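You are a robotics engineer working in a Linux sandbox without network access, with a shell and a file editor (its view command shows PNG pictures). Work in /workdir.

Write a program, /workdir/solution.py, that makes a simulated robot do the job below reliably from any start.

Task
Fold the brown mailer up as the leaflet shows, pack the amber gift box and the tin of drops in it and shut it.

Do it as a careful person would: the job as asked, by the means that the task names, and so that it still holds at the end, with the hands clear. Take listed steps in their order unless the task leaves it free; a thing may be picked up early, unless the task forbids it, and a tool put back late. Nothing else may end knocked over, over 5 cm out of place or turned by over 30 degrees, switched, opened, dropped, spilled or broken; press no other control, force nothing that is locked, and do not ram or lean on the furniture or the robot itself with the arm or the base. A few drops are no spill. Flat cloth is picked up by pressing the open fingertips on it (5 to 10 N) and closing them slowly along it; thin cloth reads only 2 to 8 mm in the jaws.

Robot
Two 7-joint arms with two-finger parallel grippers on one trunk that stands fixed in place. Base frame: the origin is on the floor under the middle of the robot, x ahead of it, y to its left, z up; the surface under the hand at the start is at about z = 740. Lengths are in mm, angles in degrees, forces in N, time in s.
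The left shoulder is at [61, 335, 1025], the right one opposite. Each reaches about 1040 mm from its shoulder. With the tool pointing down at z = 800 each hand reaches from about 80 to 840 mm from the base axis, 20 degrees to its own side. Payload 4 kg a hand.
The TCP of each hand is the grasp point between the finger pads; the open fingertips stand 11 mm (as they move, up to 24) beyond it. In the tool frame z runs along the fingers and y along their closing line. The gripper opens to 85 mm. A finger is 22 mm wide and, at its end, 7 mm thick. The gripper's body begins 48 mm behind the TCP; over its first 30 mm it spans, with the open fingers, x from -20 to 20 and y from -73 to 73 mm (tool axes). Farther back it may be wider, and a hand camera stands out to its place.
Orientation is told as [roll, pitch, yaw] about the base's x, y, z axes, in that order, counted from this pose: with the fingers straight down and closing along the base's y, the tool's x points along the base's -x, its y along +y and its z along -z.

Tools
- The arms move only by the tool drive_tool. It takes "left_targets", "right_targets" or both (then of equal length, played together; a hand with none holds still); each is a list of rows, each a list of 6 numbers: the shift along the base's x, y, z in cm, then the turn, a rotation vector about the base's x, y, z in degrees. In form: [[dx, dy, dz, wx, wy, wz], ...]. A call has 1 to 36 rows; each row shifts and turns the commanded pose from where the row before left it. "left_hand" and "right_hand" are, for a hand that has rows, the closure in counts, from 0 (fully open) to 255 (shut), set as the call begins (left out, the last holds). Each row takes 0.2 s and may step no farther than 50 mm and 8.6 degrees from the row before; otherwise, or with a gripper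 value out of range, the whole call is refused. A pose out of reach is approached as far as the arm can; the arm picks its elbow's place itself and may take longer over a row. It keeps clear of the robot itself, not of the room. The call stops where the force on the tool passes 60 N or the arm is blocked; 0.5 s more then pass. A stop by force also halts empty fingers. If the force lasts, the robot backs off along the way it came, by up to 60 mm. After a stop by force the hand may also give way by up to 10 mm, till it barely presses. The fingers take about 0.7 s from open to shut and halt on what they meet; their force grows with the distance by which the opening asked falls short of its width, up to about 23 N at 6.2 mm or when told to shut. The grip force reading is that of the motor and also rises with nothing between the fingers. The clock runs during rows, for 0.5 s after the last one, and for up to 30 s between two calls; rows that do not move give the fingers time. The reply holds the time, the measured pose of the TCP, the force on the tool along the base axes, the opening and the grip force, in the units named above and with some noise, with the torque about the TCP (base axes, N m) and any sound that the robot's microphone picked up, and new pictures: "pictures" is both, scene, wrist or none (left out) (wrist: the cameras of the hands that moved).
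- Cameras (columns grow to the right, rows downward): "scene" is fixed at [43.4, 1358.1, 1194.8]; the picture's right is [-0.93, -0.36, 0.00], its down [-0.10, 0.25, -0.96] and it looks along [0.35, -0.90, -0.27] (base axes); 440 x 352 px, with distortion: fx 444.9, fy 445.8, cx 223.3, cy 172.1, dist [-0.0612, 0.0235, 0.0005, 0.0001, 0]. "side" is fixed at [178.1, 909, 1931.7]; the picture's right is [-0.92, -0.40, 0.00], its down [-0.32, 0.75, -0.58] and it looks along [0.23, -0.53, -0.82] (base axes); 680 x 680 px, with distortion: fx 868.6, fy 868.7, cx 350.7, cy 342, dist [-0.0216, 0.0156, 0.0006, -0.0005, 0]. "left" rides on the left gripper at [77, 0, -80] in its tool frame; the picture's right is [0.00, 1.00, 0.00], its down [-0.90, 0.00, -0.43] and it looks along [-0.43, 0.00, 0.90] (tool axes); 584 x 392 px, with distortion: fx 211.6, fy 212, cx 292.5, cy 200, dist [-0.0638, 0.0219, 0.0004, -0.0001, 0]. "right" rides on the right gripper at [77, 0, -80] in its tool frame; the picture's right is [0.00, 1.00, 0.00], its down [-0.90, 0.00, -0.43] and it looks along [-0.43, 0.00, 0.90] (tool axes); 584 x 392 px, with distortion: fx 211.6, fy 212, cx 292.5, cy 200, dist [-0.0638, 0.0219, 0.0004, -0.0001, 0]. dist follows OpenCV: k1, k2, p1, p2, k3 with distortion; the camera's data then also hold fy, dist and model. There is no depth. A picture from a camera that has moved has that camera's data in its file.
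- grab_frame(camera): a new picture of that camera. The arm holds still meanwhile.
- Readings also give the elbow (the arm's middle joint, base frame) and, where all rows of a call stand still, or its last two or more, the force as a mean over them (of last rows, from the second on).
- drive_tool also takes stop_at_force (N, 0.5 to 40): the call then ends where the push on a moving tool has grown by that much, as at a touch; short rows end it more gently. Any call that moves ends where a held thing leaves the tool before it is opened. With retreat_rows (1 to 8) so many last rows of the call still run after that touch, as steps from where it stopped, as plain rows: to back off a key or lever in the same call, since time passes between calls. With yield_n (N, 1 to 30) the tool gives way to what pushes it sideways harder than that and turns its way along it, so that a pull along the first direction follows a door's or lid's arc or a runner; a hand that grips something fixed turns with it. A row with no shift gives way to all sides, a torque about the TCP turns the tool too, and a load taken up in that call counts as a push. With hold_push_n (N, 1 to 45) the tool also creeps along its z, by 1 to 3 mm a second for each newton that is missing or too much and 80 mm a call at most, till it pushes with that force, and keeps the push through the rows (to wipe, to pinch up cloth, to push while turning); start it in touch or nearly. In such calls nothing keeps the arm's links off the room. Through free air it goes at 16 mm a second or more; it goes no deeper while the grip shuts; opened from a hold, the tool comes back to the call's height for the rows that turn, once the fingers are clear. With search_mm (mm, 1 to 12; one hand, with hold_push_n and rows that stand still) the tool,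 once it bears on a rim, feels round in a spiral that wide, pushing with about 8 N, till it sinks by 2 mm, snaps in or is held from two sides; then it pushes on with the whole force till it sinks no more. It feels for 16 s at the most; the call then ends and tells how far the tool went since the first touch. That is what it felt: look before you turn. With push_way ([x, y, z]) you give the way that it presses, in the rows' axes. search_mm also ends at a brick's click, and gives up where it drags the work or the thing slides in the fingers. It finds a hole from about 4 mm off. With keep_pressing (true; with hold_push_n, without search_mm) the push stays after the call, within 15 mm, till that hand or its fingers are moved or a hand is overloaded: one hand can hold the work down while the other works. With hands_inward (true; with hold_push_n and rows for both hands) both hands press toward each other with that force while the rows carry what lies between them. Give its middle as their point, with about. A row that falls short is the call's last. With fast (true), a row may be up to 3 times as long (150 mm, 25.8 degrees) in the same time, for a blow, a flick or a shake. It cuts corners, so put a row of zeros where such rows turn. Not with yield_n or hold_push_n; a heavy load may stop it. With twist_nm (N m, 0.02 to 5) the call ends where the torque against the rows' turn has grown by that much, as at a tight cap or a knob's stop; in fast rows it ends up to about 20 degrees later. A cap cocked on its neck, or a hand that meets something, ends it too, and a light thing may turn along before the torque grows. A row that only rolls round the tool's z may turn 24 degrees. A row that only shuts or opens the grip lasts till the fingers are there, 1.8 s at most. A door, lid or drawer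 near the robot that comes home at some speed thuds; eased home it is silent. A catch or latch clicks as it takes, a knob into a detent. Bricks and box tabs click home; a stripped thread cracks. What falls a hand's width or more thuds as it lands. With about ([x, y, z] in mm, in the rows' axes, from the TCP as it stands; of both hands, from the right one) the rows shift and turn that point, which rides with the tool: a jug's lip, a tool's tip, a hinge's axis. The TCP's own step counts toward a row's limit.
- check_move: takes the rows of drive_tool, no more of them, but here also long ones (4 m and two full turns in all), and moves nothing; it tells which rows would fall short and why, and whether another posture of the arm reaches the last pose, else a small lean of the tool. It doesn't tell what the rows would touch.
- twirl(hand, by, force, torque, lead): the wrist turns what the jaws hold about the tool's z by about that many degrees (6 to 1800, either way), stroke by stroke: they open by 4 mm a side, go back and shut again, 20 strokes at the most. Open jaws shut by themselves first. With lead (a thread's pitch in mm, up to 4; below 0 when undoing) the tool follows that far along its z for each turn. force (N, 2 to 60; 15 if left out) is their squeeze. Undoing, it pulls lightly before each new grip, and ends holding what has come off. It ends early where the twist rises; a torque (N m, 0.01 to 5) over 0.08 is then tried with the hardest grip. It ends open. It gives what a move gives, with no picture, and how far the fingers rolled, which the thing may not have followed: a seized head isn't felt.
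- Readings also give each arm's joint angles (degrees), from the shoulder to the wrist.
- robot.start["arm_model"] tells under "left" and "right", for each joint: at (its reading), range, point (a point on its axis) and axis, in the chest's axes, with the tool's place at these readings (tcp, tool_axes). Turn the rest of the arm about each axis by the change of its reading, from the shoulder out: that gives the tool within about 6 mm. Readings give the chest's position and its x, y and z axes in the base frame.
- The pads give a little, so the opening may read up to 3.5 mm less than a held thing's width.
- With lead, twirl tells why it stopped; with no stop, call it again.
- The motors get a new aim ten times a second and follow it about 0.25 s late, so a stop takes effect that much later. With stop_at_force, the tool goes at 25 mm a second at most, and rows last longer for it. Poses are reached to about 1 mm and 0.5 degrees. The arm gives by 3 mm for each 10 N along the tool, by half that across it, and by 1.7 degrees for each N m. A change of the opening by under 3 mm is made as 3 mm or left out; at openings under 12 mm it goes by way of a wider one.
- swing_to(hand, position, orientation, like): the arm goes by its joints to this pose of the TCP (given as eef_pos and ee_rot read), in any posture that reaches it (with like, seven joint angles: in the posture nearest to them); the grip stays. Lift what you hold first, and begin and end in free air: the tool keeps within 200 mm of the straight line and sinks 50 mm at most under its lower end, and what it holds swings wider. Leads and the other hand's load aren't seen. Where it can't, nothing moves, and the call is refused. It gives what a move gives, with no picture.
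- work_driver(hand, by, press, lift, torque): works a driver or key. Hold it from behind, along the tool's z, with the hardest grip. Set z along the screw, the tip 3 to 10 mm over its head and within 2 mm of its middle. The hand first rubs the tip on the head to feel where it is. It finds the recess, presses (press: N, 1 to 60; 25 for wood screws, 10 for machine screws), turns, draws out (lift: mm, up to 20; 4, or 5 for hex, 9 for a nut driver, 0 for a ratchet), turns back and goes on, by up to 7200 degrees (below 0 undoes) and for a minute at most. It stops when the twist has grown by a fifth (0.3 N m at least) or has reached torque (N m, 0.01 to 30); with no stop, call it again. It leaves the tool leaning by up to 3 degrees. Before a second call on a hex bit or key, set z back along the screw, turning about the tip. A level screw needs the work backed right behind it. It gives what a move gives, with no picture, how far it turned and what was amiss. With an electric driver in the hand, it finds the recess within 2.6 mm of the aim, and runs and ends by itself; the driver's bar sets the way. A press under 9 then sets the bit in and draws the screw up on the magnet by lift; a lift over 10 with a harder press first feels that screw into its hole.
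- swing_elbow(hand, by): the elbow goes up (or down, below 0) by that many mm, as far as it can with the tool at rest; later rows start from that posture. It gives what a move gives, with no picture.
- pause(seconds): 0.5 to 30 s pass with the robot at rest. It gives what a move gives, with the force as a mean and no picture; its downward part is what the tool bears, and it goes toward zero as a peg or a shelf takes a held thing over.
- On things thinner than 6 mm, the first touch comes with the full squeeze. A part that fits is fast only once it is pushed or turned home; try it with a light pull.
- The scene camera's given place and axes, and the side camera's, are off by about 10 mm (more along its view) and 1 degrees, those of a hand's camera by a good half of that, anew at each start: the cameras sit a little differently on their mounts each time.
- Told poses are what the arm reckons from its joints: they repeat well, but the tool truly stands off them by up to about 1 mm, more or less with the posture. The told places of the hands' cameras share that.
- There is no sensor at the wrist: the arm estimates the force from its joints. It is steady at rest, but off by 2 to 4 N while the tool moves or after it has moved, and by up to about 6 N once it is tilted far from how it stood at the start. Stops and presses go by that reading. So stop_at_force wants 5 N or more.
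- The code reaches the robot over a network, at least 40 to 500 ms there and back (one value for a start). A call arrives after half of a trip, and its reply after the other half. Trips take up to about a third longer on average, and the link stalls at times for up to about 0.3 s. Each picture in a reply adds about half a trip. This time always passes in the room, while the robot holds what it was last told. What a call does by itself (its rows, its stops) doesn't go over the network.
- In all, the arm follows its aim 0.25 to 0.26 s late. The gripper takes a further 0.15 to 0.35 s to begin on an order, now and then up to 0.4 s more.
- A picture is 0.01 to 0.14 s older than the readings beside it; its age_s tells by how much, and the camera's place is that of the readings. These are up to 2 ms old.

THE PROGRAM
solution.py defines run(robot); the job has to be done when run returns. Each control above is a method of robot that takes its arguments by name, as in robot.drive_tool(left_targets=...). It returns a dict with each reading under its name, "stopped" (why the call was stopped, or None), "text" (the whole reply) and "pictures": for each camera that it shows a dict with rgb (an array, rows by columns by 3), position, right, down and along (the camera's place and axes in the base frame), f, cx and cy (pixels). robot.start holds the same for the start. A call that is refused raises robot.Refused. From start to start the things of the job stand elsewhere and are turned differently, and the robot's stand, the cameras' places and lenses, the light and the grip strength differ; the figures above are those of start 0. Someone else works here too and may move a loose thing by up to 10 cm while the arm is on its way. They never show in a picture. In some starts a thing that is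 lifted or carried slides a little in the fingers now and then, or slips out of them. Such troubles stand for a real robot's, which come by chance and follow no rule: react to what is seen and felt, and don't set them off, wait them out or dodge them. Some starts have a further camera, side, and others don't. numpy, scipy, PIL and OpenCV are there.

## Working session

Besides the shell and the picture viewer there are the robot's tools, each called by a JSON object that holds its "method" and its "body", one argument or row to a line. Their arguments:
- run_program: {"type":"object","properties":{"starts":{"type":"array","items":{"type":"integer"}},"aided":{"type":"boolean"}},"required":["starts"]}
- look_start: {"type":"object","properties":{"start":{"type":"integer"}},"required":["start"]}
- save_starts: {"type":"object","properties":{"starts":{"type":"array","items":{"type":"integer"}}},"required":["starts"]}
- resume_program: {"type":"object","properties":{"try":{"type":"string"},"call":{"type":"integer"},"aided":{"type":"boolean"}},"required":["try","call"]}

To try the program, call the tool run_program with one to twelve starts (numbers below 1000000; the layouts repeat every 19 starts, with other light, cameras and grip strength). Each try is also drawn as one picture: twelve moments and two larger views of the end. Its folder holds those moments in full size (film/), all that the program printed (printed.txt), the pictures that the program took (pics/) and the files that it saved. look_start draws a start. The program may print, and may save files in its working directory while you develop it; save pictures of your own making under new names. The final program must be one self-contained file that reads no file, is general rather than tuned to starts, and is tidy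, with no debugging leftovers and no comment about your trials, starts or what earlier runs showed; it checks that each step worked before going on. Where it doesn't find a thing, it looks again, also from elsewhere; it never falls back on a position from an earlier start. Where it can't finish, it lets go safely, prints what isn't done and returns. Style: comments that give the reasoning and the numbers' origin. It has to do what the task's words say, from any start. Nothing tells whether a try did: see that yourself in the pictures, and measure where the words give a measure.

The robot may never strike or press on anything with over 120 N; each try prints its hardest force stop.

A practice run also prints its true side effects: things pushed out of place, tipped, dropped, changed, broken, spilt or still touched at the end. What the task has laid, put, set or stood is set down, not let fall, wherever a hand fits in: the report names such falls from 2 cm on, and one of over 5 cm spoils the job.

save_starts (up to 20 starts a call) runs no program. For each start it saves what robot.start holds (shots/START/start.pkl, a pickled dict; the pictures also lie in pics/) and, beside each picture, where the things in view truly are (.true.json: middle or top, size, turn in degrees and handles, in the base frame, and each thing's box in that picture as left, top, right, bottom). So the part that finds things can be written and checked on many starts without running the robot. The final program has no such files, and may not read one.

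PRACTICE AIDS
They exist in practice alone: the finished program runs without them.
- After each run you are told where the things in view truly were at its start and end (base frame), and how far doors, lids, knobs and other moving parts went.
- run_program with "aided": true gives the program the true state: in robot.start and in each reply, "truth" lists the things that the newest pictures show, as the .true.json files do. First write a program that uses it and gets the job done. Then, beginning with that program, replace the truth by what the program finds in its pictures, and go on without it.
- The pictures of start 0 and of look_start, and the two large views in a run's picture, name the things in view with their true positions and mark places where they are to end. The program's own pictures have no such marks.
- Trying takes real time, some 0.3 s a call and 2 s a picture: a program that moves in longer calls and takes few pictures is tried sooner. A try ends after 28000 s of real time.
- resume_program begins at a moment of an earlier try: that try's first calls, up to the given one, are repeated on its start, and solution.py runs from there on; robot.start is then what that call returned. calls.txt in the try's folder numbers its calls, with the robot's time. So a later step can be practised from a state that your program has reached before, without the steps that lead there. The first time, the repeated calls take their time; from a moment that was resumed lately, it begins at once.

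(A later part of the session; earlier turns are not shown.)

{"method": "run_program", "body": {
  "starts": [81,83,86,88,89,92,93,94],
  "aided": true
}}

```text
start 81: the program ran to its end; ended at 725 s after 310 calls; force stops 0; side effects: none; picture: runs/042_start81/film.png
truly, at the start (base frame, mm): brown mailer middle [431.0, -50.0, 741.0], turned -89.0 degrees; amber gift box middle [655.0, 203.0, 751.0], turned -127.0 degrees; brown mailer inside top [435.0, -50.0, 743.0], turned -89.0 degrees; tin of drops middle [607.0, -255.0, 750.0], turned -81.0 degrees; brown mailer right inner wall middle [435.0, -266.0, 741.0], turned to 0.0 degrees (shut 90.0, open 0.0); brown mailer right wall top middle [434.0, -230.0, 741.0], turned to 0.0 degrees (shut 90.0, open 0.0); brown mailer right outer wall middle [434.0, -192.0, 741.0], turned to 0.0 degrees (shut 90.0, open 0.0); brown mailer right back ear middle [533.0, -183.0, 741.0], turned to 0.0 degrees (shut 90.0, open 0.0); brown mailer right front ear middle [334.0, -187.0, 741.0], turned to -0.0 degrees (shut 90.0, open 0.0); brown mailer right lid wing middle [634.0, -168.0, 741.0], turned to 0.0 degrees (shut 90.0, open 0.0); brown mailer left inner wall middle [427.0, 167.0, 741.0], turned to 0.0 degrees (shut 90.0, open 0.0); brown mailer left back ear middle [527.0, 87.0, 741.0], turned to 0.0 degrees (shut 90.0, open 0.0); brown mailer left wall top middle [427.0, 130.0, 741.0], turned to 0.0 degrees (shut 90.0, open 0.0); brown mailer left outer wall middle [428.0, 93.0, 741.0], turned to 0.0 degrees (shut 90.0, open 0.0); brown mailer back wall middle [531.0, -48.0, 741.0], turned to -0.0 degrees (shut 90.0, open 0.0); brown mailer left lid wing middle [629.0, 77.0, 741.0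], turned to 0.0 degrees (shut 90.0, open 0.0)
truly, at the end (base frame, mm): brown mailer middle [517.0, 45.0, 741.0], turned -91.0 degrees; amber gift box middle [531.0, 79.0, 754.0], turned 180.0 degrees; brown mailer inside top [521.0, 44.0, 743.0], turned -91.0 degrees; tin of drops middle [537.0, 7.0, 753.0], turned 8.0 degrees; brown mailer left wall top middle [519.0, 150.0, 809.0], turned to 92.7 degrees (shut 90.0, open 0.0); brown mailer left lid wing middle [519.0, 142.0, 782.0], turned to 89.1 degrees (shut 90.0, open 0.0); brown mailer left outer wall middle [519.0, 153.0, 776.0], turned to 89.6 degrees (shut 90.0, open 0.0); brown mailer left inner wall middle [519.0, 146.0, 776.0], turned to 86.7 degrees (shut 90.0, open 0.0); brown mailer lid middle [518.0, 45.0, 807.0], turned to 90.9 degrees (shut 90.0, open 0.0); brown mailer left front ear middle [482.0, 150.0, 775.0], turned to 89.6 degrees (shut 90.0, open 0.0); brown mailer left back ear middle [555.0, 149.0, 774.0], turned to 89.6 degrees (shut 90.0, open 0.0); brown mailer right wall top middle [516.0, -61.0, 809.0], turned to 92.7 degrees (shut 90.0, open 0.0); brown mailer front wall middle [451.0, 46.0, 775.0], turned to 89.2 degrees (shut 90.0, open 0.0); brown mailer tuck flap middle [454.0, 46.0, 774.0], turned to 88.7 degrees (shut 90.0, open 0.0); brown mailer back wall middle [583.0, 43.0, 776.0], turned to 91.1 degrees (shut 90.0, open 0.0); brown mailer right lid wing middle [516.0, -53.0, 782.0], turned to 89.1 degrees (shut 90.0, open 0.0)
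truly, parts that move: brown mailer right inner wall turns from 90 (shut) to 0 (open) degrees: 0 at the start, 0 to 108.5 on the way, 86.7 at the end; brown mailer right wall top turns from 90 (shut) to 0 (open) degrees: 0 at the start, -0.4 to 99.7 on the way, 92.7 at the end; brown mailer right outer wall turns from 90 (shut) to 0 (open) degrees: 0 at the start, 0 to 90.4 on the way, 89.6 at the end; brown mailer right back ear turns from 90 (shut) to 0 (open) degrees: 0 at the start, -47.4 to 90 on the way, 89.6 at the end; brown mailer right front ear turns from 90 (shut) to 0 (open) degrees: -0 at the start, -13.3 to 90 on the way, 89.6 at the end; brown mailer right lid wing turns from 90 (shut) to 0 (open) degrees: 0 at the start, -1.3 to 145.1 on the way, 89.1 at the end; brown mailer left inner wall turns from 90 (shut) to 0 (open) degrees: 0 at the start, 0 to 108 on the way, 86.7 at the end; brown mailer left back ear turns from 90 (shut) to 0 (open) degrees: 0 at the start, -47.4 to 90 on the way, 89.6 at the end
done

start 83: the program ran to its end; ended at 821 s after 332 calls; force stops 0; side effects: none; picture: runs/042_start83/film.png
truly, at the start (base frame, mm): brown mailer middle [432.0, 35.0, 741.0], turned -50.0 degrees; amber gift box middle [372.0, 361.0, 751.0], turned -154.0 degrees; brown mailer inside top [435.0, 37.0, 743.0], turned -50.0 degrees; tin of drops middle [508.0, -252.0, 750.0], turned -136.0 degrees; brown mailer right inner wall middle [569.0, -132.0, 741.0], turned to 0.0 degrees (shut 90.0, open 0.0); brown mailer right wall top middle [546.0, -104.0, 741.0], turned to 0.0 degrees (shut 90.0, open 0.0); brown mailer right front ear middle [441.0, -132.0, 741.0], turned to -0.0 degrees (shut 90.0, open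 0.0); brown mailer right outer wall middle [522.0, -75.0, 741.0], turned to 0.0 degrees (shut 90.0, open 0.0); brown mailer left lid wing middle [508.0, 257.0, 741.0], turned to 0.0 degrees (shut 90.0, open 0.0); brown mailer tuck flap middle [659.0, 223.0, 741.0], turned to -0.0 degrees (shut 90.0, open 0.0); brown mailer right back ear middle [594.0, -6.0, 741.0], turned to 0.0 degrees (shut 90.0, open 0.0); brown mailer left back ear middle [422.0, 202.0, 741.0], turned to 0.0 degrees (shut 90.0, open 0.0); brown mailer lid middle [585.0, 162.0, 741.0], turned to 0.0 degrees (shut 90.0, open 0.0); brown mailer front wall middle [354.0, -29.0, 741.0], turned to 0.0 degrees (shut 90.0, open 0.0); brown mailer back wall middle [509.0, 99.0, 741.0], turned to -0.0 degrees (shut 90.0, open 0.0); leaflet middle [813.0, -4.0, 873.0], turned -107.0 degrees
truly, at the end (base frame, mm): brown mailer middle [519.0, 44.0, 741.0], turned -90.0 degrees; amber gift box middle [530.0, 81.0, 754.0], turned -179.0 degrees; brown mailer inside top [523.0, 44.0, 743.0], turned -90.0 degrees; tin of drops middle [540.0, 11.0, 753.0], turned -45.0 degrees; brown mailer left wall top middle [520.0, 149.0, 809.0], turned to 92.8 degrees (shut 90.0, open 0.0); brown mailer left lid wing middle [520.0, 142.0, 782.0], turned to 89.1 degrees (shut 90.0, open 0.0); brown mailer left outer wall middle [520.0, 153.0, 776.0], turned to 89.6 degrees (shut 90.0, open 0.0); brown mailer left inner wall middle [520.0, 146.0, 776.0], turned to 86.6 degrees (shut 90.0, open 0.0); brown mailer lid middle [520.0, 44.0, 807.0], turned to 90.9 degrees (shut 90.0, open 0.0); brown mailer left front ear middle [483.0, 149.0, 775.0], turned to 89.6 degrees (shut 90.0, open 0.0); brown mailer left back ear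 middle [556.0, 149.0, 774.0], turned to 89.6 degrees (shut 90.0, open 0.0); brown mailer right wall top middle [519.0, -61.0, 809.0], turned to 92.9 degrees (shut 90.0, open 0.0); brown mailer front wall middle [452.0, 44.0, 775.0], turned to 89.2 degrees (shut 90.0, open 0.0); brown mailer tuck flap middle [456.0, 44.0, 774.0], turned to 88.7 degrees (shut 90.0, open 0.0); brown mailer back wall middle [585.0, 44.0, 776.0], turned to 91.1 degrees (shut 90.0, open 0.0); brown mailer right lid wing middle [519.0, -53.0, 782.0], turned to 89.1 degrees (shut 90.0, open 0.0)
truly, parts that move: brown mailer right inner wall turns from 90 (shut) to 0 (open) degrees: 0 at the start, 0 to 109.4 on the way, 86.5 at the end; brown mailer right wall top turns from 90 (shut) to 0 (open) degrees: 0 at the start, -0.5 to 99.8 on the way, 92.9 at the end; brown mailer right front ear turns from 90 (shut) to 0 (open) degrees: -0 at the start, -13.2 to 90 on the way, 89.6 at the end; brown mailer right outer wall turns from 90 (shut) to 0 (open) degrees: 0 at the start, 0 to 90.4 on the way, 89.6 at the end; brown mailer left lid wing turns from 90 (shut) to 0 (open) degrees: 0 at the start, -0.9 to 144.8 on the way, 89.1 at the end; brown mailer tuck flap turns from 90 (shut) to 0 (open) degrees: -0 at the start, -11.1 to 132.7 on the way, 88.7 at the end; brown mailer right back ear turns from 90 (shut) to 0 (open) degrees: 0 at the start, -53.1 to 90 on the way, 89.6 at the end; brown mailer left back ear turns from 90 (shut) to 0 (open) degrees: 0 at the start, -53.1 to 90 on the way, 89.6 at the end
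done

start 86: the program ran to its end; ended at 181 s after 99 calls; force stops 0; side effects: none; picture: runs/042_start86/film.png
truly, at the start (base frame, mm): brown mailer middle [396.0, -14.0, 741.0], turned -111.0 degrees; amber gift box middle [451.0, 321.0, 751.0], turned -163.0 degrees; brown mailer inside top [400.0, -15.0, 743.0], turned -111.0 degrees; tin of drops middle [422.0, -324.0, 750.0], turned -42.0 degrees; brown mailer left inner wall middle [473.0, 189.0, 741.0], turned to 0.0 degrees (shut 90.0, open 0.0); brown mailer left wall top middle [460.0, 154.0, 741.0], turned to 0.0 degrees (shut 90.0, open 0.0); brown mailer left outer wall middle [447.0, 120.0, 741.0], turned to 0.0 degrees (shut 90.0, open 0.0); brown mailer left back ear middle [537.0, 77.0, 741.0], turned to 0.0 degrees (shut 90.0, open 0.0); brown mailer right back ear middle [440.0, -175.0, 741.0], turned to 0.0 degrees (shut 90.0, open 0.0); brown mailer left front ear middle [351.0, 148.0, 741.0], turned to -0.0 degrees (shut 90.0, open 0.0); brown mailer right wall top middle [332.0, -182.0, 741.0], turned to 0.0 degrees (shut 90.0, open 0.0); brown mailer right outer wall middle [345.0, -147.0, 741.0], turned to 0.0 degrees (shut 90.0, open 0.0); brown mailer right inner wall middle [318.0, -216.0, 741.0], turned to 0.0 degrees (shut 90.0, open 0.0); brown mailer right lid wing middle [539.0, -200.0, 741.0], turned to 0.0 degrees (shut 90.0, open 0.0); brown mailer back wall middle [490.0, -50.0, 741.0], turned to -0.0 degrees (shut 90.0, open 0.0); brown mailer left lid wing middle [627.0, 29.0, 741.0], turned to 0.0 degrees (shut 90.0, open 0.0)
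truly, at the end (base frame, mm): brown mailer middle [396.0, -14.0, 741.0], turned -111.0 degrees; amber gift box middle [449.0, 474.0, 751.0], turned -163.0 degrees; brown mailer inside top [400.0, -15.0, 743.0], turned -111.0 degrees; tin of drops middle [408.0, -369.0, 767.0], turned 15.0 degrees; brown mailer right back ear middle [440.0, -175.0, 741.0], turned to 0.0 degrees (shut 90.0, open 0.0); brown mailer left front ear middle [351.0, 148.0, 741.0], turned to -0.0 degrees (shut 90.0, open 0.0); brown mailer right wall top middle [332.0, -182.0, 741.0], turned to 0.0 degrees (shut 90.0, open 0.0); brown mailer left wall top middle [460.0, 154.0, 741.0], turned to 0.0 degrees (shut 90.0, open 0.0); brown mailer right inner wall middle [318.0, -216.0, 741.0], turned to 0.0 degrees (shut 90.0, open 0.0); brown mailer left inner wall middle [473.0, 189.0, 741.0], turned to 0.0 degrees (shut 90.0, open 0.0); brown mailer right outer wall middle [345.0, -147.0, 741.0], turned to 0.0 degrees (shut 90.0, open 0.0); brown mailer left outer wall middle [447.0, 120.0, 741.0], turned to 0.0 degrees (shut 90.0, open 0.0); brown mailer right lid wing middle [539.0, -200.0, 741.0], turned to 0.0 degrees (shut 90.0, open 0.0); brown mailer right front ear middle [255.0, -104.0, 741.0], turned to -0.0 degrees (shut 90.0, open 0.0); brown mailer left back ear middle [537.0, 77.0, 741.0], turned to 0.0 degrees (shut 90.0, open 0.0); brown mailer back wall middle [490.0, -50.0, 741.0], turned to -0.0 degrees (shut 90.0, open 0.0)
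truly, parts that move: brown mailer left inner wall turns from 90 (shut) to 0 (open) degrees: 0 at the start, 0 to 0 on the way, 0 at the end; brown mailer left wall top turns from 90 (shut) to 0 (open) degrees: 0 at the start, 0 to 0 on the way, 0 at the end; brown mailer left outer wall turns from 90 (shut) to 0 (open) degrees: 0 at the start, 0 to 0 on the way, 0 at the end; brown mailer left back ear turns from 90 (shut) to 0 (open) degrees: 0 at the start, 0 to 0 on the way, 0 at the end; brown mailer right back ear turns from 90 (shut) to 0 (open) degrees: 0 at the start, 0 to 0 on the way, 0 at the end; brown mailer left front ear turns from 90 (shut) to 0 (open) degrees: -0 at the start, -0 to -0 on the way, -0 at the end; brown mailer right wall top turns from 90 (shut) to 0 (open) degrees: 0 at the start, 0 to 0 on the way, 0 at the end; brown mailer right outer wall turns from 90 (shut) to 0 (open) degrees: 0 at the start, 0 to 0 on the way, 0 at the end
standing the tin of drops aside: the jaws read 49.3 mm on the tin of drops
standing the tin of drops aside: the tin of drops was not found
standing the tin of drops aside: the tin of drops was not found
standing the tin of drops aside: the tin of drops was not found
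Stopped: standing the tin of drops aside did not work.

start 88: the program ran to its end; ended at 746 s after 319 calls; force stops 0; side effects: none; picture: runs/042_start88/film.png
truly, at the start (base frame, mm): brown mailer middle [522.0, -133.0, 741.0], turned -44.0 degrees; amber gift box middle [490.0, 239.0, 751.0], turned 80.0 degrees; brown mailer inside top [525.0, -130.0, 743.0], turned -44.0 degrees; tin of drops middle [347.0, -318.0, 750.0], turned 101.0 degrees; brown mailer right front ear middle [551.0, -298.0, 741.0], turned to -0.0 degrees (shut 90.0, open 0.0); brown mailer right wall top middle [652.0, -258.0, 741.0], turned to 0.0 degrees (shut 90.0, open 0.0); brown mailer right inner wall middle [678.0, -283.0, 741.0], turned to 0.0 degrees (shut 90.0, open 0.0); brown mailer left back ear middle [494.0, 32.0, 741.0], turned to 0.0 degrees (shut 90.0, open 0.0); brown mailer right outer wall middle [625.0, -232.0, 741.0], turned to 0.0 degrees (shut 90.0, open 0.0); brown mailer left inner wall middle [366.0, 17.0, 741.0], turned to 0.0 degrees (shut 90.0, open 0.0); brown mailer left wall top middle [393.0, -8.0, 741.0], turned to 0.0 degrees (shut 90.0, open 0.0); brown mailer front wall middle [453.0, -205.0, 741.0], turned to 0.0 degrees (shut 90.0, open 0.0); brown mailer left lid wing middle [573.0, 96.0, 741.0], turned to 0.0 degrees (shut 90.0, open 0.0); brown mailer left outer wall middle [420.0, -34.0, 741.0], turned to 0.0 degrees (shut 90.0, open 0.0); brown mailer back wall middle [592.0, -61.0, 741.0], turned to -0.0 degrees (shut 90.0, open 0.0); brown mailer left front ear middle [356.0, -111.0, 741.0], turned to -0.0 degrees (shut 90.0, open 0.0)
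truly, at the end (base frame, mm): brown mailer middle [514.0, 39.0, 741.0], turned -90.0 degrees; amber gift box middle [527.0, 75.0, 754.0], turned -1.0 degrees; brown mailer inside top [518.0, 39.0, 743.0], turned -90.0 degrees; tin of drops middle [535.0, 1.0, 753.0], turned -171.0 degrees; brown mailer left wall top middle [515.0, 144.0, 809.0], turned to 91.2 degrees (shut 90.0, open 0.0); brown mailer left lid wing middle [515.0, 136.0, 782.0], turned to 89.1 degrees (shut 90.0, open 0.0); brown mailer left outer wall middle [515.0, 147.0, 776.0], turned to 89.6 degrees (shut 90.0, open 0.0); brown mailer left inner wall middle [515.0, 140.0, 776.0], turned to 88.2 degrees (shut 90.0, open 0.0); brown mailer lid middle [514.0, 39.0, 807.0], turned to 91.0 degrees (shut 90.0, open 0.0); brown mailer left front ear middle [478.0, 144.0, 775.0], turned to 89.6 degrees (shut 90.0, open 0.0); brown mailer left back ear middle [551.0, 144.0, 774.0], turned to 89.6 degrees (shut 90.0, open 0.0); brown mailer right wall top middle [514.0, -66.0, 809.0], turned to 93.9 degrees (shut 90.0, open 0.0); brown mailer front wall middle [447.0, 39.0, 775.0], turned to 89.3 degrees (shut 90.0, open 0.0); brown mailer tuck flap middle [450.0, 39.0, 774.0], turned to 88.7 degrees (shut 90.0, open 0.0); brown mailer back wall middle [580.0, 38.0, 776.0], turned to 91.1 degrees (shut 90.0, open 0.0); brown mailer right lid wing middle [514.0, -59.0, 782.0], turned to 89.1 degrees (shut 90.0, open 0.0)
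truly, parts that move: brown mailer right front ear turns from 90 (shut) to 0 (open) degrees: -0 at the start, -9.1 to 90 on the way, 89.6 at the end; brown mailer right wall top turns from 90 (shut) to 0 (open) degrees: 0 at the start, -0.5 to 99.8 on the way, 93.9 at the end; brown mailer right inner wall turns from 90 (shut) to 0 (open) degrees: 0 at the start, 0 to 108.6 on the way, 85.4 at the end; brown mailer left back ear turns from 90 (shut) to 0 (open) degrees: 0 at the start, -48.4 to 90 on the way, 89.6 at the end; brown mailer right outer wall turns from 90 (shut) to 0 (open) degrees: 0 at the start, 0 to 90.4 on the way, 89.6 at the end; brown mailer left inner wall turns from 90 (shut) to 0 (open) degrees: 0 at the start, 0 to 109.2 on the way, 88.2 at the end; brown mailer left wall top turns from 90 (shut) to 0 (open) degrees: 0 at the start, -0.1 to 99.6 on the way, 91.2 at the end; brown mailer front wall turns from 90 (shut) to 0 (open) degrees: 0 at the start, 0 to 139.4 on the way, 89.3 at the end
done

start 89: the program ran to its end; ended at 772 s after 305 calls; force stops 0; side effects: none; picture: runs/042_start89/film.png
truly, at the start (base frame, mm): brown mailer middle [519.0, -17.0, 741.0], turned -60.0 degrees; amber gift box middle [555.0, 266.0, 751.0], turned 66.0 degrees; brown mailer inside top [522.0, -15.0, 743.0], turned -60.0 degrees; tin of drops middle [507.0, -486.0, 750.0], turned -154.0 degrees; brown mailer right front ear middle [501.0, -184.0, 741.0], turned to -0.0 degrees (shut 90.0, open 0.0); brown mailer right wall top middle [610.0, -172.0, 741.0], turned to 0.0 degrees (shut 90.0, open 0.0); brown mailer right outer wall middle [591.0, -140.0, 741.0], turned to 0.0 degrees (shut 90.0, open 0.0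); brown mailer right inner wall middle [628.0, -204.0, 741.0], turned to 0.0 degrees (shut 90.0, open 0.0); brown mailer front wall middle [432.0, -68.0, 741.0], turned to 0.0 degrees (shut 90.0, open 0.0); brown mailer left outer wall middle [446.0, 106.0, 741.0], turned to 0.0 degrees (shut 90.0, open 0.0); brown mailer left wall top middle [428.0, 138.0, 741.0], turned to 0.0 degrees (shut 90.0, open 0.0); brown mailer left inner wall middle [409.0, 170.0, 741.0], turned to 0.0 degrees (shut 90.0, open 0.0); brown mailer left back ear middle [536.0, 150.0, 741.0], turned to 0.0 degrees (shut 90.0, open 0.0); brown mailer left front ear middle [365.0, 49.0, 741.0], turned to -0.0 degrees (shut 90.0, open 0.0); brown mailer right back ear middle [672.0, -83.0, 741.0], turned to 0.0 degrees (shut 90.0, open 0.0); brown mailer back wall middle [605.0, 34.0, 741.0], turned to -0.0 degrees (shut 90.0, open 0.0)
truly, at the end (base frame, mm): brown mailer middle [518.0, 45.0, 741.0], turned -93.0 degrees; amber gift box middle [533.0, 80.0, 754.0], turned -3.0 degrees; brown mailer inside top [522.0, 45.0, 743.0], turned -93.0 degrees; brown mailer left wall top middle [523.0, 150.0, 809.0], turned to 91.3 degrees (shut 90.0, open 0.0); brown mailer left lid wing middle [523.0, 142.0, 782.0], turned to 89.1 degrees (shut 90.0, open 0.0); brown mailer left outer wall middle [523.0, 153.0, 776.0], turned to 89.6 degrees (shut 90.0, open 0.0); brown mailer left inner wall middle [523.0, 146.0, 776.0], turned to 88.1 degrees (shut 90.0, open 0.0); brown mailer lid middle [519.0, 45.0, 807.0], turned to 90.9 degrees (shut 90.0, open 0.0); brown mailer left front ear middle [486.0, 152.0, 775.0], turned to 89.6 degrees (shut 90.0, open 0.0); brown mailer left back ear middle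 [559.0, 148.0, 774.0], turned to 89.6 degrees (shut 90.0, open 0.0); brown mailer right wall top middle [514.0, -60.0, 809.0], turned to 92.7 degrees (shut 90.0, open 0.0); brown mailer front wall middle [452.0, 48.0, 775.0], turned to 89.2 degrees (shut 90.0, open 0.0); brown mailer tuck flap middle [455.0, 48.0, 774.0], turned to 88.7 degrees (shut 90.0, open 0.0); brown mailer back wall middle [584.0, 42.0, 776.0], turned to 91.1 degrees (shut 90.0, open 0.0); brown mailer right lid wing middle [514.0, -52.0, 782.0], turned to 89.1 degrees (shut 90.0, open 0.0); brown mailer right outer wall middle [514.0, -64.0, 776.0], turned to 89.6 degrees (shut 90.0, open 0.0)
truly, parts that move: brown mailer right front ear turns from 90 (shut) to 0 (open) degrees: -0 at the start, -22.5 to 90 on the way, 89.6 at the end; brown mailer right wall top turns from 90 (shut) to 0 (open) degrees: 0 at the start, -0.4 to 99.8 on the way, 92.7 at the end; brown mailer right outer wall turns from 90 (shut) to 0 (open) degrees: 0 at the start, 0 to 90.4 on the way, 89.6 at the end; brown mailer right inner wall turns from 90 (shut) to 0 (open) degrees: 0 at the start, 0 to 108.1 on the way, 86.7 at the end; brown mailer front wall turns from 90 (shut) to 0 (open) degrees: 0 at the start, 0 to 144.7 on the way, 89.2 at the end; brown mailer left outer wall turns from 90 (shut) to 0 (open) degrees: 0 at the start, 0 to 90.4 on the way, 89.6 at the end; brown mailer left wall top turns from 90 (shut) to 0 (open) degrees: 0 at the start, -0.1 to 99.8 on the way, 91.3 at the end; brown mailer left inner wall turns from 90 (shut) to 0 (open) degrees: 0 at the start, 0 to 109.2 on the way, 88.1 at the end
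done

start 92: the program ran to its end; ended at 711 s after 300 calls; force stops 0; side effects: none; picture: runs/042_start92/film.png
truly, at the start (base frame, mm): brown mailer middle [459.0, -36.0, 741.0], turned -144.0 degrees; amber gift box middle [417.0, 313.0, 751.0], turned -67.0 degrees; brown mailer inside top [461.0, -39.0, 743.0], turned -144.0 degrees; tin of drops middle [512.0, -417.0, 750.0], turned -147.0 degrees; brown mailer left front ear middle [511.0, 124.0, 741.0], turned to -0.0 degrees (shut 90.0, open 0.0); brown mailer right lid wing middle [477.0, -270.0, 741.0], turned to 0.0 degrees (shut 90.0, open 0.0); brown mailer left wall top middle [605.0, 69.0, 741.0], turned to 0.0 degrees (shut 90.0, open 0.0); brown mailer left outer wall middle [575.0, 48.0, 741.0], turned to 0.0 degrees (shut 90.0, open 0.0); brown mailer left inner wall middle [635.0, 91.0, 741.0], turned to 0.0 degrees (shut 90.0, open 0.0); brown mailer right back ear middle [407.0, -195.0, 741.0], turned to 0.0 degrees (shut 90.0, open 0.0); brown mailer front wall middle [401.0, 46.0, 741.0], turned to 0.0 degrees (shut 90.0, open 0.0); brown mailer lid middle [576.0, -198.0, 741.0], turned to 0.0 degrees (shut 90.0, open 0.0); brown mailer tuck flap middle [631.0, -275.0, 741.0], turned to -0.0 degrees (shut 90.0, open 0.0); brown mailer back wall middle [518.0, -117.0, 741.0], turned to -0.0 degrees (shut 90.0, open 0.0); brown mailer right outer wall middle [343.0, -119.0, 741.0], turned to 0.0 degrees (shut 90.0, open 0.0); brown mailer right wall top middle [313.0, -141.0, 741.0], turned to 0.0 degrees (shut 90.0, open 0.0)
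truly, at the end (base frame, mm): brown mailer middle [512.0, 48.0, 741.0], turned -93.0 degrees; amber gift box middle [524.0, 84.0, 754.0], turned 178.0 degrees; brown mailer inside top [516.0, 48.0, 743.0], turned -93.0 degrees; tin of drops middle [532.0, 12.0, 753.0], turned -61.0 degrees; brown mailer left wall top middle [518.0, 153.0, 809.0], turned to 92.7 degrees (shut 90.0, open 0.0); brown mailer left lid wing middle [517.0, 145.0, 782.0], turned to 89.1 degrees (shut 90.0, open 0.0); brown mailer left outer wall middle [518.0, 156.0, 776.0], turned to 89.6 degrees (shut 90.0, open 0.0); brown mailer left inner wall middle [517.0, 149.0, 776.0], turned to 86.6 degrees (shut 90.0, open 0.0); brown mailer lid middle [512.0, 48.0, 807.0], turned to 90.9 degrees (shut 90.0, open 0.0); brown mailer left front ear middle [481.0, 155.0, 775.0], turned to 89.6 degrees (shut 90.0, open 0.0); brown mailer left back ear middle [553.0, 151.0, 774.0], turned to 89.6 degrees (shut 90.0, open 0.0); brown mailer right wall top middle [505.0, -57.0, 809.0], turned to 91.6 degrees (shut 90.0, open 0.0); brown mailer front wall middle [445.0, 52.0, 775.0], turned to 89.2 degrees (shut 90.0, open 0.0); brown mailer tuck flap middle [448.0, 52.0, 774.0], turned to 88.7 degrees (shut 90.0, open 0.0); brown mailer back wall middle [577.0, 44.0, 776.0], turned to 91.1 degrees (shut 90.0, open 0.0); brown mailer right lid wing middle [506.0, -49.0, 782.0], turned to 89.1 degrees (shut 90.0, open 0.0)
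truly, parts that move: brown mailer left front ear turns from 90 (shut) to 0 (open) degrees: -0 at the start, -25.5 to 90 on the way, 89.6 at the end; brown mailer right lid wing turns from 90 (shut) to 0 (open) degrees: 0 at the start, -1.3 to 145.2 on the way, 89.1 at the end; brown mailer left wall top turns from 90 (shut) to 0 (open) degrees: 0 at the start, -0.1 to 99.7 on the way, 92.7 at the end; brown mailer left outer wall turns from 90 (shut) to 0 (open) degrees: 0 at the start, 0 to 90.4 on the way, 89.6 at the end; brown mailer left inner wall turns from 90 (shut) to 0 (open) degrees: 0 at the start, 0 to 109.2 on the way, 86.6 at the end; brown mailer right back ear turns from 90 (shut) to 0 (open) degrees: 0 at the start, -50.2 to 90 on the way, 89.6 at the end; brown mailer front wall turns from 90 (shut) to 0 (open) degrees: 0 at the start, 0 to 145.7 on the way, 89.2 at the end; brown mailer lid turns from 90 (shut) to 0 (open) degrees: 0 at the start, -14.6 to 90.9 on the way, 90.9 at the end
done

start 93: the program ran to its end; ended at 878 s after 305 calls; force stops 0; side effects: none; picture: runs/042_start93/film.png
truly, at the start (base frame, mm): brown mailer middle [422.0, 200.0, 741.0], turned -152.0 degrees; amber gift box middle [398.0, 446.0, 751.0], turned -67.0 degrees; brown mailer inside top [424.0, 197.0, 743.0], turned -152.0 degrees; tin of drops middle [610.0, -254.0, 750.0], turned 18.0 degrees; brown mailer right lid wing middle [409.0, -35.0, 741.0], turned to 0.0 degrees (shut 90.0, open 0.0); brown mailer right back ear middle [350.0, 49.0, 741.0], turned to 0.0 degrees (shut 90.0, open 0.0); brown mailer lid middle [516.0, 24.0, 741.0], turned to 0.0 degrees (shut 90.0, open 0.0); brown mailer back wall middle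 [470.0, 111.0, 741.0], turned to -0.0 degrees (shut 90.0, open 0.0); brown mailer right outer wall middle [297.0, 133.0, 741.0], turned to -0.0 degrees (shut 90.0, open 0.0); brown mailer right wall top middle [264.0, 115.0, 741.0], turned to 0.0 degrees (shut 90.0, open 0.0); brown mailer right inner wall middle [231.0, 98.0, 741.0], turned to 0.0 degrees (shut 90.0, open 0.0); brown mailer left front ear middle [494.0, 351.0, 741.0], turned to -0.0 degrees (shut 90.0, open 0.0); brown mailer tuck flap middle [561.0, -60.0, 741.0], turned to -0.0 degrees (shut 90.0, open 0.0); brown mailer left outer wall middle [548.0, 267.0, 741.0], turned to 0.0 degrees (shut 90.0, open 0.0); brown mailer front wall middle [375.0, 289.0, 741.0], turned to 0.0 degrees (shut 90.0, open 0.0); brown mailer left wall top middle [581.0, 285.0, 741.0], turned to 0.0 degrees (shut 90.0, open 0.0)
truly, at the end (base frame, mm): brown mailer middle [524.0, 41.0, 741.0], turned -91.0 degrees; amber gift box middle [536.0, 76.0, 754.0], turned 179.0 degrees; brown mailer inside top [528.0, 41.0, 743.0], turned -91.0 degrees; tin of drops middle [544.0, 4.0, 753.0], turned 107.0 degrees; brown mailer left wall top middle [527.0, 146.0, 809.0], turned to 92.6 degrees (shut 90.0, open 0.0); brown mailer left lid wing middle [527.0, 139.0, 782.0], turned to 89.1 degrees (shut 90.0, open 0.0); brown mailer left outer wall middle [527.0, 150.0, 776.0], turned to 89.6 degrees (shut 90.0, open 0.0); brown mailer left inner wall middle [527.0, 143.0, 776.0], turned to 86.8 degrees (shut 90.0, open 0.0); brown mailer lid middle [525.0, 41.0, 807.0], turned to 91.0 degrees (shut 90.0, open 0.0); brown mailer left front ear middle [490.0, 147.0, 775.0], turned to 89.6 degrees (shut 90.0, open 0.0); brown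 mailer left back ear middle [563.0, 146.0, 774.0], turned to 89.6 degrees (shut 90.0, open 0.0); brown mailer right wall top middle [522.0, -64.0, 809.0], turned to 92.8 degrees (shut 90.0, open 0.0); brown mailer front wall middle [458.0, 43.0, 775.0], turned to 89.3 degrees (shut 90.0, open 0.0); brown mailer tuck flap middle [461.0, 43.0, 774.0], turned to 88.7 degrees (shut 90.0, open 0.0); brown mailer back wall middle [590.0, 40.0, 776.0], turned to 91.1 degrees (shut 90.0, open 0.0); brown mailer right lid wing middle [522.0, -56.0, 782.0], turned to 89.1 degrees (shut 90.0, open 0.0)
truly, parts that move: brown mailer right lid wing turns from 90 (shut) to 0 (open) degrees: 0 at the start, -1.1 to 145 on the way, 89.1 at the end; brown mailer right back ear turns from 90 (shut) to 0 (open) degrees: 0 at the start, -48.7 to 90 on the way, 89.6 at the end; brown mailer lid turns from 90 (shut) to 0 (open) degrees: 0 at the start, -13 to 91 on the way, 91 at the end; brown mailer back wall turns from 90 (shut) to 0 (open) degrees: -0 at the start, -0 to 153.6 on the way, 91.1 at the end; brown mailer right outer wall turns from 90 (shut) to 0 (open) degrees: -0 at the start, -0 to 90.4 on the way, 89.6 at the end; brown mailer right wall top turns from 90 (shut) to 0 (open) degrees: 0 at the start, -0.4 to 99.7 on the way, 92.8 at the end; brown mailer right inner wall turns from 90 (shut) to 0 (open) degrees: 0 at the start, 0 to 108.7 on the way, 86.6 at the end; brown mailer left front ear turns from 90 (shut) to 0 (open) degrees: -0 at the start, -12.3 to 90 on the way, 89.6 at the end
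done

start 94: the program ran to its end; ended at 818 s after 308 calls; force stops 0; side effects: none; picture: runs/042_start94/film.png
truly, at the start (base frame, mm): brown mailer middle [503.0, -126.0, 741.0], turned -24.0 degrees; amber gift box middle [396.0, 261.0, 751.0], turned 83.0 degrees; brown mailer inside top [504.0, -122.0, 743.0], turned -24.0 degrees; tin of drops middle [355.0, -354.0, 750.0], turned -133.0 degrees; brown mailer left lid wing middle [471.0, 107.0, 741.0], turned to 0.0 degrees (shut 90.0, open 0.0); brown mailer lid middle [583.0, 57.0, 741.0], turned to 0.0 degrees (shut 90.0, open 0.0); brown mailer tuck flap middle [621.0, 144.0, 741.0], turned to -0.0 degrees (shut 90.0, open 0.0); brown mailer front wall middle [463.0, -218.0, 741.0], turned to 0.0 degrees (shut 90.0, open 0.0); brown mailer left back ear middle [419.0, 19.0, 741.0], turned to 0.0 degrees (shut 90.0, open 0.0); brown mailer back wall middle [543.0, -34.0, 741.0], turned to -0.0 degrees (shut 90.0, open 0.0); brown mailer right front ear middle [587.0, -271.0, 741.0], turned to -0.0 degrees (shut 90.0, open 0.0); brown mailer right lid wing middle [695.0, 9.0, 741.0], turned to 0.0 degrees (shut 90.0, open 0.0); brown mailer left front ear middle [339.0, -163.0, 741.0], turned to -0.0 degrees (shut 90.0, open 0.0); brown mailer right outer wall middle [633.0, -183.0, 741.0], turned to 0.0 degrees (shut 90.0, open 0.0); brown mailer right wall top middle [668.0, -198.0, 741.0], turned to 0.0 degrees (shut 90.0, open 0.0); brown mailer left outer wall middle [372.0, -69.0, 741.0], turned to 0.0 degrees (shut 90.0, open 0.0)
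truly, at the end (base frame, mm): brown mailer middle [522.0, 47.0, 741.0], turned -90.0 degrees; amber gift box middle [535.0, 83.0, 754.0], turned 0.0 degrees; brown mailer inside top [526.0, 47.0, 743.0], turned -90.0 degrees; tin of drops middle [545.0, 11.0, 753.0], turned -44.0 degrees; brown mailer left wall top middle [523.0, 153.0, 809.0], turned to 93.4 degrees (shut 90.0, open 0.0); brown mailer left lid wing middle [523.0, 145.0, 782.0], turned to 89.1 degrees (shut 90.0, open 0.0); brown mailer left outer wall middle [523.0, 156.0, 776.0], turned to 89.6 degrees (shut 90.0, open 0.0); brown mailer left inner wall middle [523.0, 149.0, 776.0], turned to 86.0 degrees (shut 90.0, open 0.0); brown mailer lid middle [523.0, 47.0, 807.0], turned to 90.9 degrees (shut 90.0, open 0.0); brown mailer left front ear middle [486.0, 153.0, 775.0], turned to 89.6 degrees (shut 90.0, open 0.0); brown mailer left back ear middle [558.0, 152.0, 774.0], turned to 89.6 degrees (shut 90.0, open 0.0); brown mailer right wall top middle [522.0, -58.0, 809.0], turned to 93.2 degrees (shut 90.0, open 0.0); brown mailer front wall middle [455.0, 48.0, 775.0], turned to 89.2 degrees (shut 90.0, open 0.0); brown mailer tuck flap middle [458.0, 48.0, 774.0], turned to 88.7 degrees (shut 90.0, open 0.0); brown mailer back wall middle [588.0, 47.0, 776.0], turned to 91.1 degrees (shut 90.0, open 0.0); brown mailer right lid wing middle [522.0, -50.0, 782.0], turned to 89.1 degrees (shut 90.0, open 0.0)
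truly, parts that move: brown mailer left lid wing turns from 90 (shut) to 0 (open) degrees: 0 at the start, -0.3 to 144.8 on the way, 89.1 at the end; brown mailer lid turns from 90 (shut) to 0 (open) degrees: 0 at the start, -12.8 to 90.9 on the way, 90.9 at the end; brown mailer tuck flap turns from 90 (shut) to 0 (open) degrees: -0 at the start, -11.5 to 132.6 on the way, 88.7 at the end; brown mailer front wall turns from 90 (shut) to 0 (open) degrees: 0 at the start, 0 to 144.6 on the way, 89.2 at the end; brown mailer left back ear turns from 90 (shut) to 0 (open) degrees: 0 at the start, -51.4 to 90 on the way, 89.6 at the end; brown mailer back wall turns from 90 (shut) to 0 (open) degrees: -0 at the start, -0 to 154.5 on the way, 91.1 at the end; brown mailer right front ear turns from 90 (shut) to 0 (open) degrees: -0 at the start, -22.4 to 90 on the way, 89.6 at the end; brown mailer right lid wing turns from 90 (shut) to 0 (open) degrees: 0 at the start, -1.2 to 145 on the way, 89.1 at the end
done
```

```bash
cd /workdir; cut -c1-190 runs/042_start86/log.txt | head -70; for d in runs/042_*; do echo $d; grep -E "PRINT|STOP|REFUSED|reach" $d/log.txt | cut -c1-170; done
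```

```text
=== step 0 finding the blank call 0
1 [9] survey:715/swing @396,-14,-21   w85.3/85.3
2 [18] survey:715/swing    w85.3/85.3
3 [18] survey:720    w85.3/85.3
4 [21] survey:720    w85.3/85.3
5 [23] survey:720    w85.3/85.3
6 [33] survey:715/swing    w85.3/85.3
7 [41] survey:715/swing    w85.3/85.3
8 [42] survey:720    w85.3/85.3
9 [44] survey:720    w85.3/85.3
10 [46] survey:720    w85.3/85.3
   SPOT amb True [451. 321.  17.] ([451.0, 321.0, 751.0], -163.0) cpu2.6
   SPOT tin True [ 422. -322.    0.] ([422.0, -324.0, 750.0], -42.0) cpu0.1
ROOM {'near': np.float64(235.0), 'right': np.float64(-640.0), 'left': np.float64(645.0), 'far': np.float64(830.0)} 45.0 [array([-0.4,  0.8, -0. , -0.8,  3.4, -6.5,  0.2]), array([-0.2, -0.3,
=== step 1 laying it square call 10
   SPOT amb True [451. 321.  17.] ([451.0, 321.0, 751.0], -163.0) cpu0.3
   SPOT amb True [451. 321.  17.] ([451.0, 321.0, 751.0], -163.0) cpu0.3
11 [52] pick:801    w85.3/85.3
12 [54] pick:802/swing    w85.3/85.3
13 [55] pick:806    w85.3/85.3
   SPOT amb True [452. 322.  17.] ([451.0, 321.0, 751.0], -163.0) cpu0.1
14 [56] pick:806    w85.3/85.3
   SPOT amb True [453. 322.  17.] ([451.0, 321.0, 751.0], -163.0) cpu0.1
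15 [57] pick:811    w85.3/85.3
16 [59] pick:812    w85.3/85.3
17 [62] pick:814    w49.7/85.3
18 [63] stand_aside:854    w49.7/85.3
19 [64] set_down:824    w49.7/85.3
20 [65] set_down:826    w49.7/85.3
21 [67] set_down:828    w58.7/85.3
22 [68] set_down:829    w58.7/85.3
23 [70] make_room:858    w58.7/85.3
   SEE True [0.5 0.5 0.1] cpu0.0
   SPOT tin True [ 422. -322.    0.] ([422.0, -324.0, 750.0], -42.0) cpu0.0
   SPOT tin True [ 422. -322.    0.] ([422.0, -324.0, 750.0], -42.0) cpu0.0
24 [71] pick:801    w58.7/85.3
25 [76] pick:802/swing    w58.7/85.3
26 [77] pick:806    w58.7/85.3
   SPOT tin True [ 423. -323.    0.] ([422.0, -324.0, 750.0], -42.0) cpu0.0
27 [79] pick:806    w58.7/85.3
   SPOT tin True [ 424. -322.    0.] ([422.0, -324.0, 750.0], -42.0) cpu0.0
28 [80] pick:811    w58.7/85.3
29 [81] pick:812    w58.7/85.7
30 [84] pick:814    w58.7/49.3
PRINT standing the tin of drops aside: the jaws read 49.3 mm on the tin of drops
31 [85] let_go:647    w58.7/74.5
32 [87] let_go:648    w58.7/74.5
33 [89] let_go:647    w83.5/74.5
34 [91] let_go:648    w83.5/74.5
35 [93] make_room:858    w83.5/74.5
   SEE True [0.6 0.8 0.1] cpu0.1
   SPOT tin False [ 424. -322.    0.] ([408.0, -369.0, 767.0], 15.0) cpu0.0
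36 [94] seek:790    w83.5/74.5
37 [97] seek:791/swing    w83.5/74.5
38 [97] grab_view:697/grab_    w-1.0/-1.0
   SPOT tin False [ 424. -322.    0.] ([408.0, -369.0, 767.0], 15.0) cpu0.0
39 [98] seek:790    w83.5/74.5
40 [100] seek:791/swing    w83.5/74.5
41 [100] grab_view:697/grab_    w-1.0/-1.0
   SPOT tin False [ 424. -322.    0.] ([408.0, -369.0, 767.0], 15.0) cpu0.0
42 [101] seek:790    w83.5/74.5
43 [104] seek:791/swing    w83.5/74.5
44 [104] grab_view:697/grab_    w-1.0/-1.0
   SPOT tin False [ 424. -322.    0.] ([408.0, -369.0, 767.0], 15.0) cpu0.0
45 [105] seek:790    w83.5/74.5
46 [108] seek:791/swing    w83.5/74.5
47 [108] grab_view:697/grab_    w-1.0/-1.0
   SPOT tin False [ 424. -322.    0.] ([408.0, -369.0, 767.0], 15.0) cpu0.0
48 [109] seek:790    w83.5/74.5
49 [111] seek:791/swing    w83.5/74.5
runs/042_start81
PRINT done
runs/042_start83
171 [446] latch_side:1230  Li=54  w34.8/2.8 STOP stopped in row 3 (left hand): the held thing left the tool; the commanded pose is now the measured one
208 [520] latch_side:1230 @471,43,-1 Ri=52  w2.8/35.6 STOP stopped in row 3 (right hand): the held thing left the tool; the commanded pose is now the measured one
PRINT done
runs/042_start86
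PRINT standing the tin of drops aside: the jaws read 49.3 mm on the tin of drops
PRINT standing the tin of drops aside: the tin of drops was not found
PRINT standing the tin of drops aside: the tin of drops was not found
PRINT standing the tin of drops aside: the tin of drops was not found
PRINT Stopped: standing the tin of drops aside did not work.
runs/042_start88
204 [477] latch_side:1230  Ri=52  w2.9/34.8 STOP stopped in row 2 (right hand): the held thing left the tool; the commanded pose is now the measured one
PRINT done
runs/042_start89
189 [478] latch_side:1229  Ri=43  w2.8/33.5 STOP stopped in row 3 (right hand): the held thing left the tool; the commanded pose is now the measured one
PRINT done
runs/042_start92
PRINT done
runs/042_start93
PRINT done
runs/042_start94
159 [442] latch_side:1230  Li=55  w33.1/2.9 STOP stopped in row 3 (left hand): the held thing left the tool; the commanded pose is now the measured one
PRINT done
```

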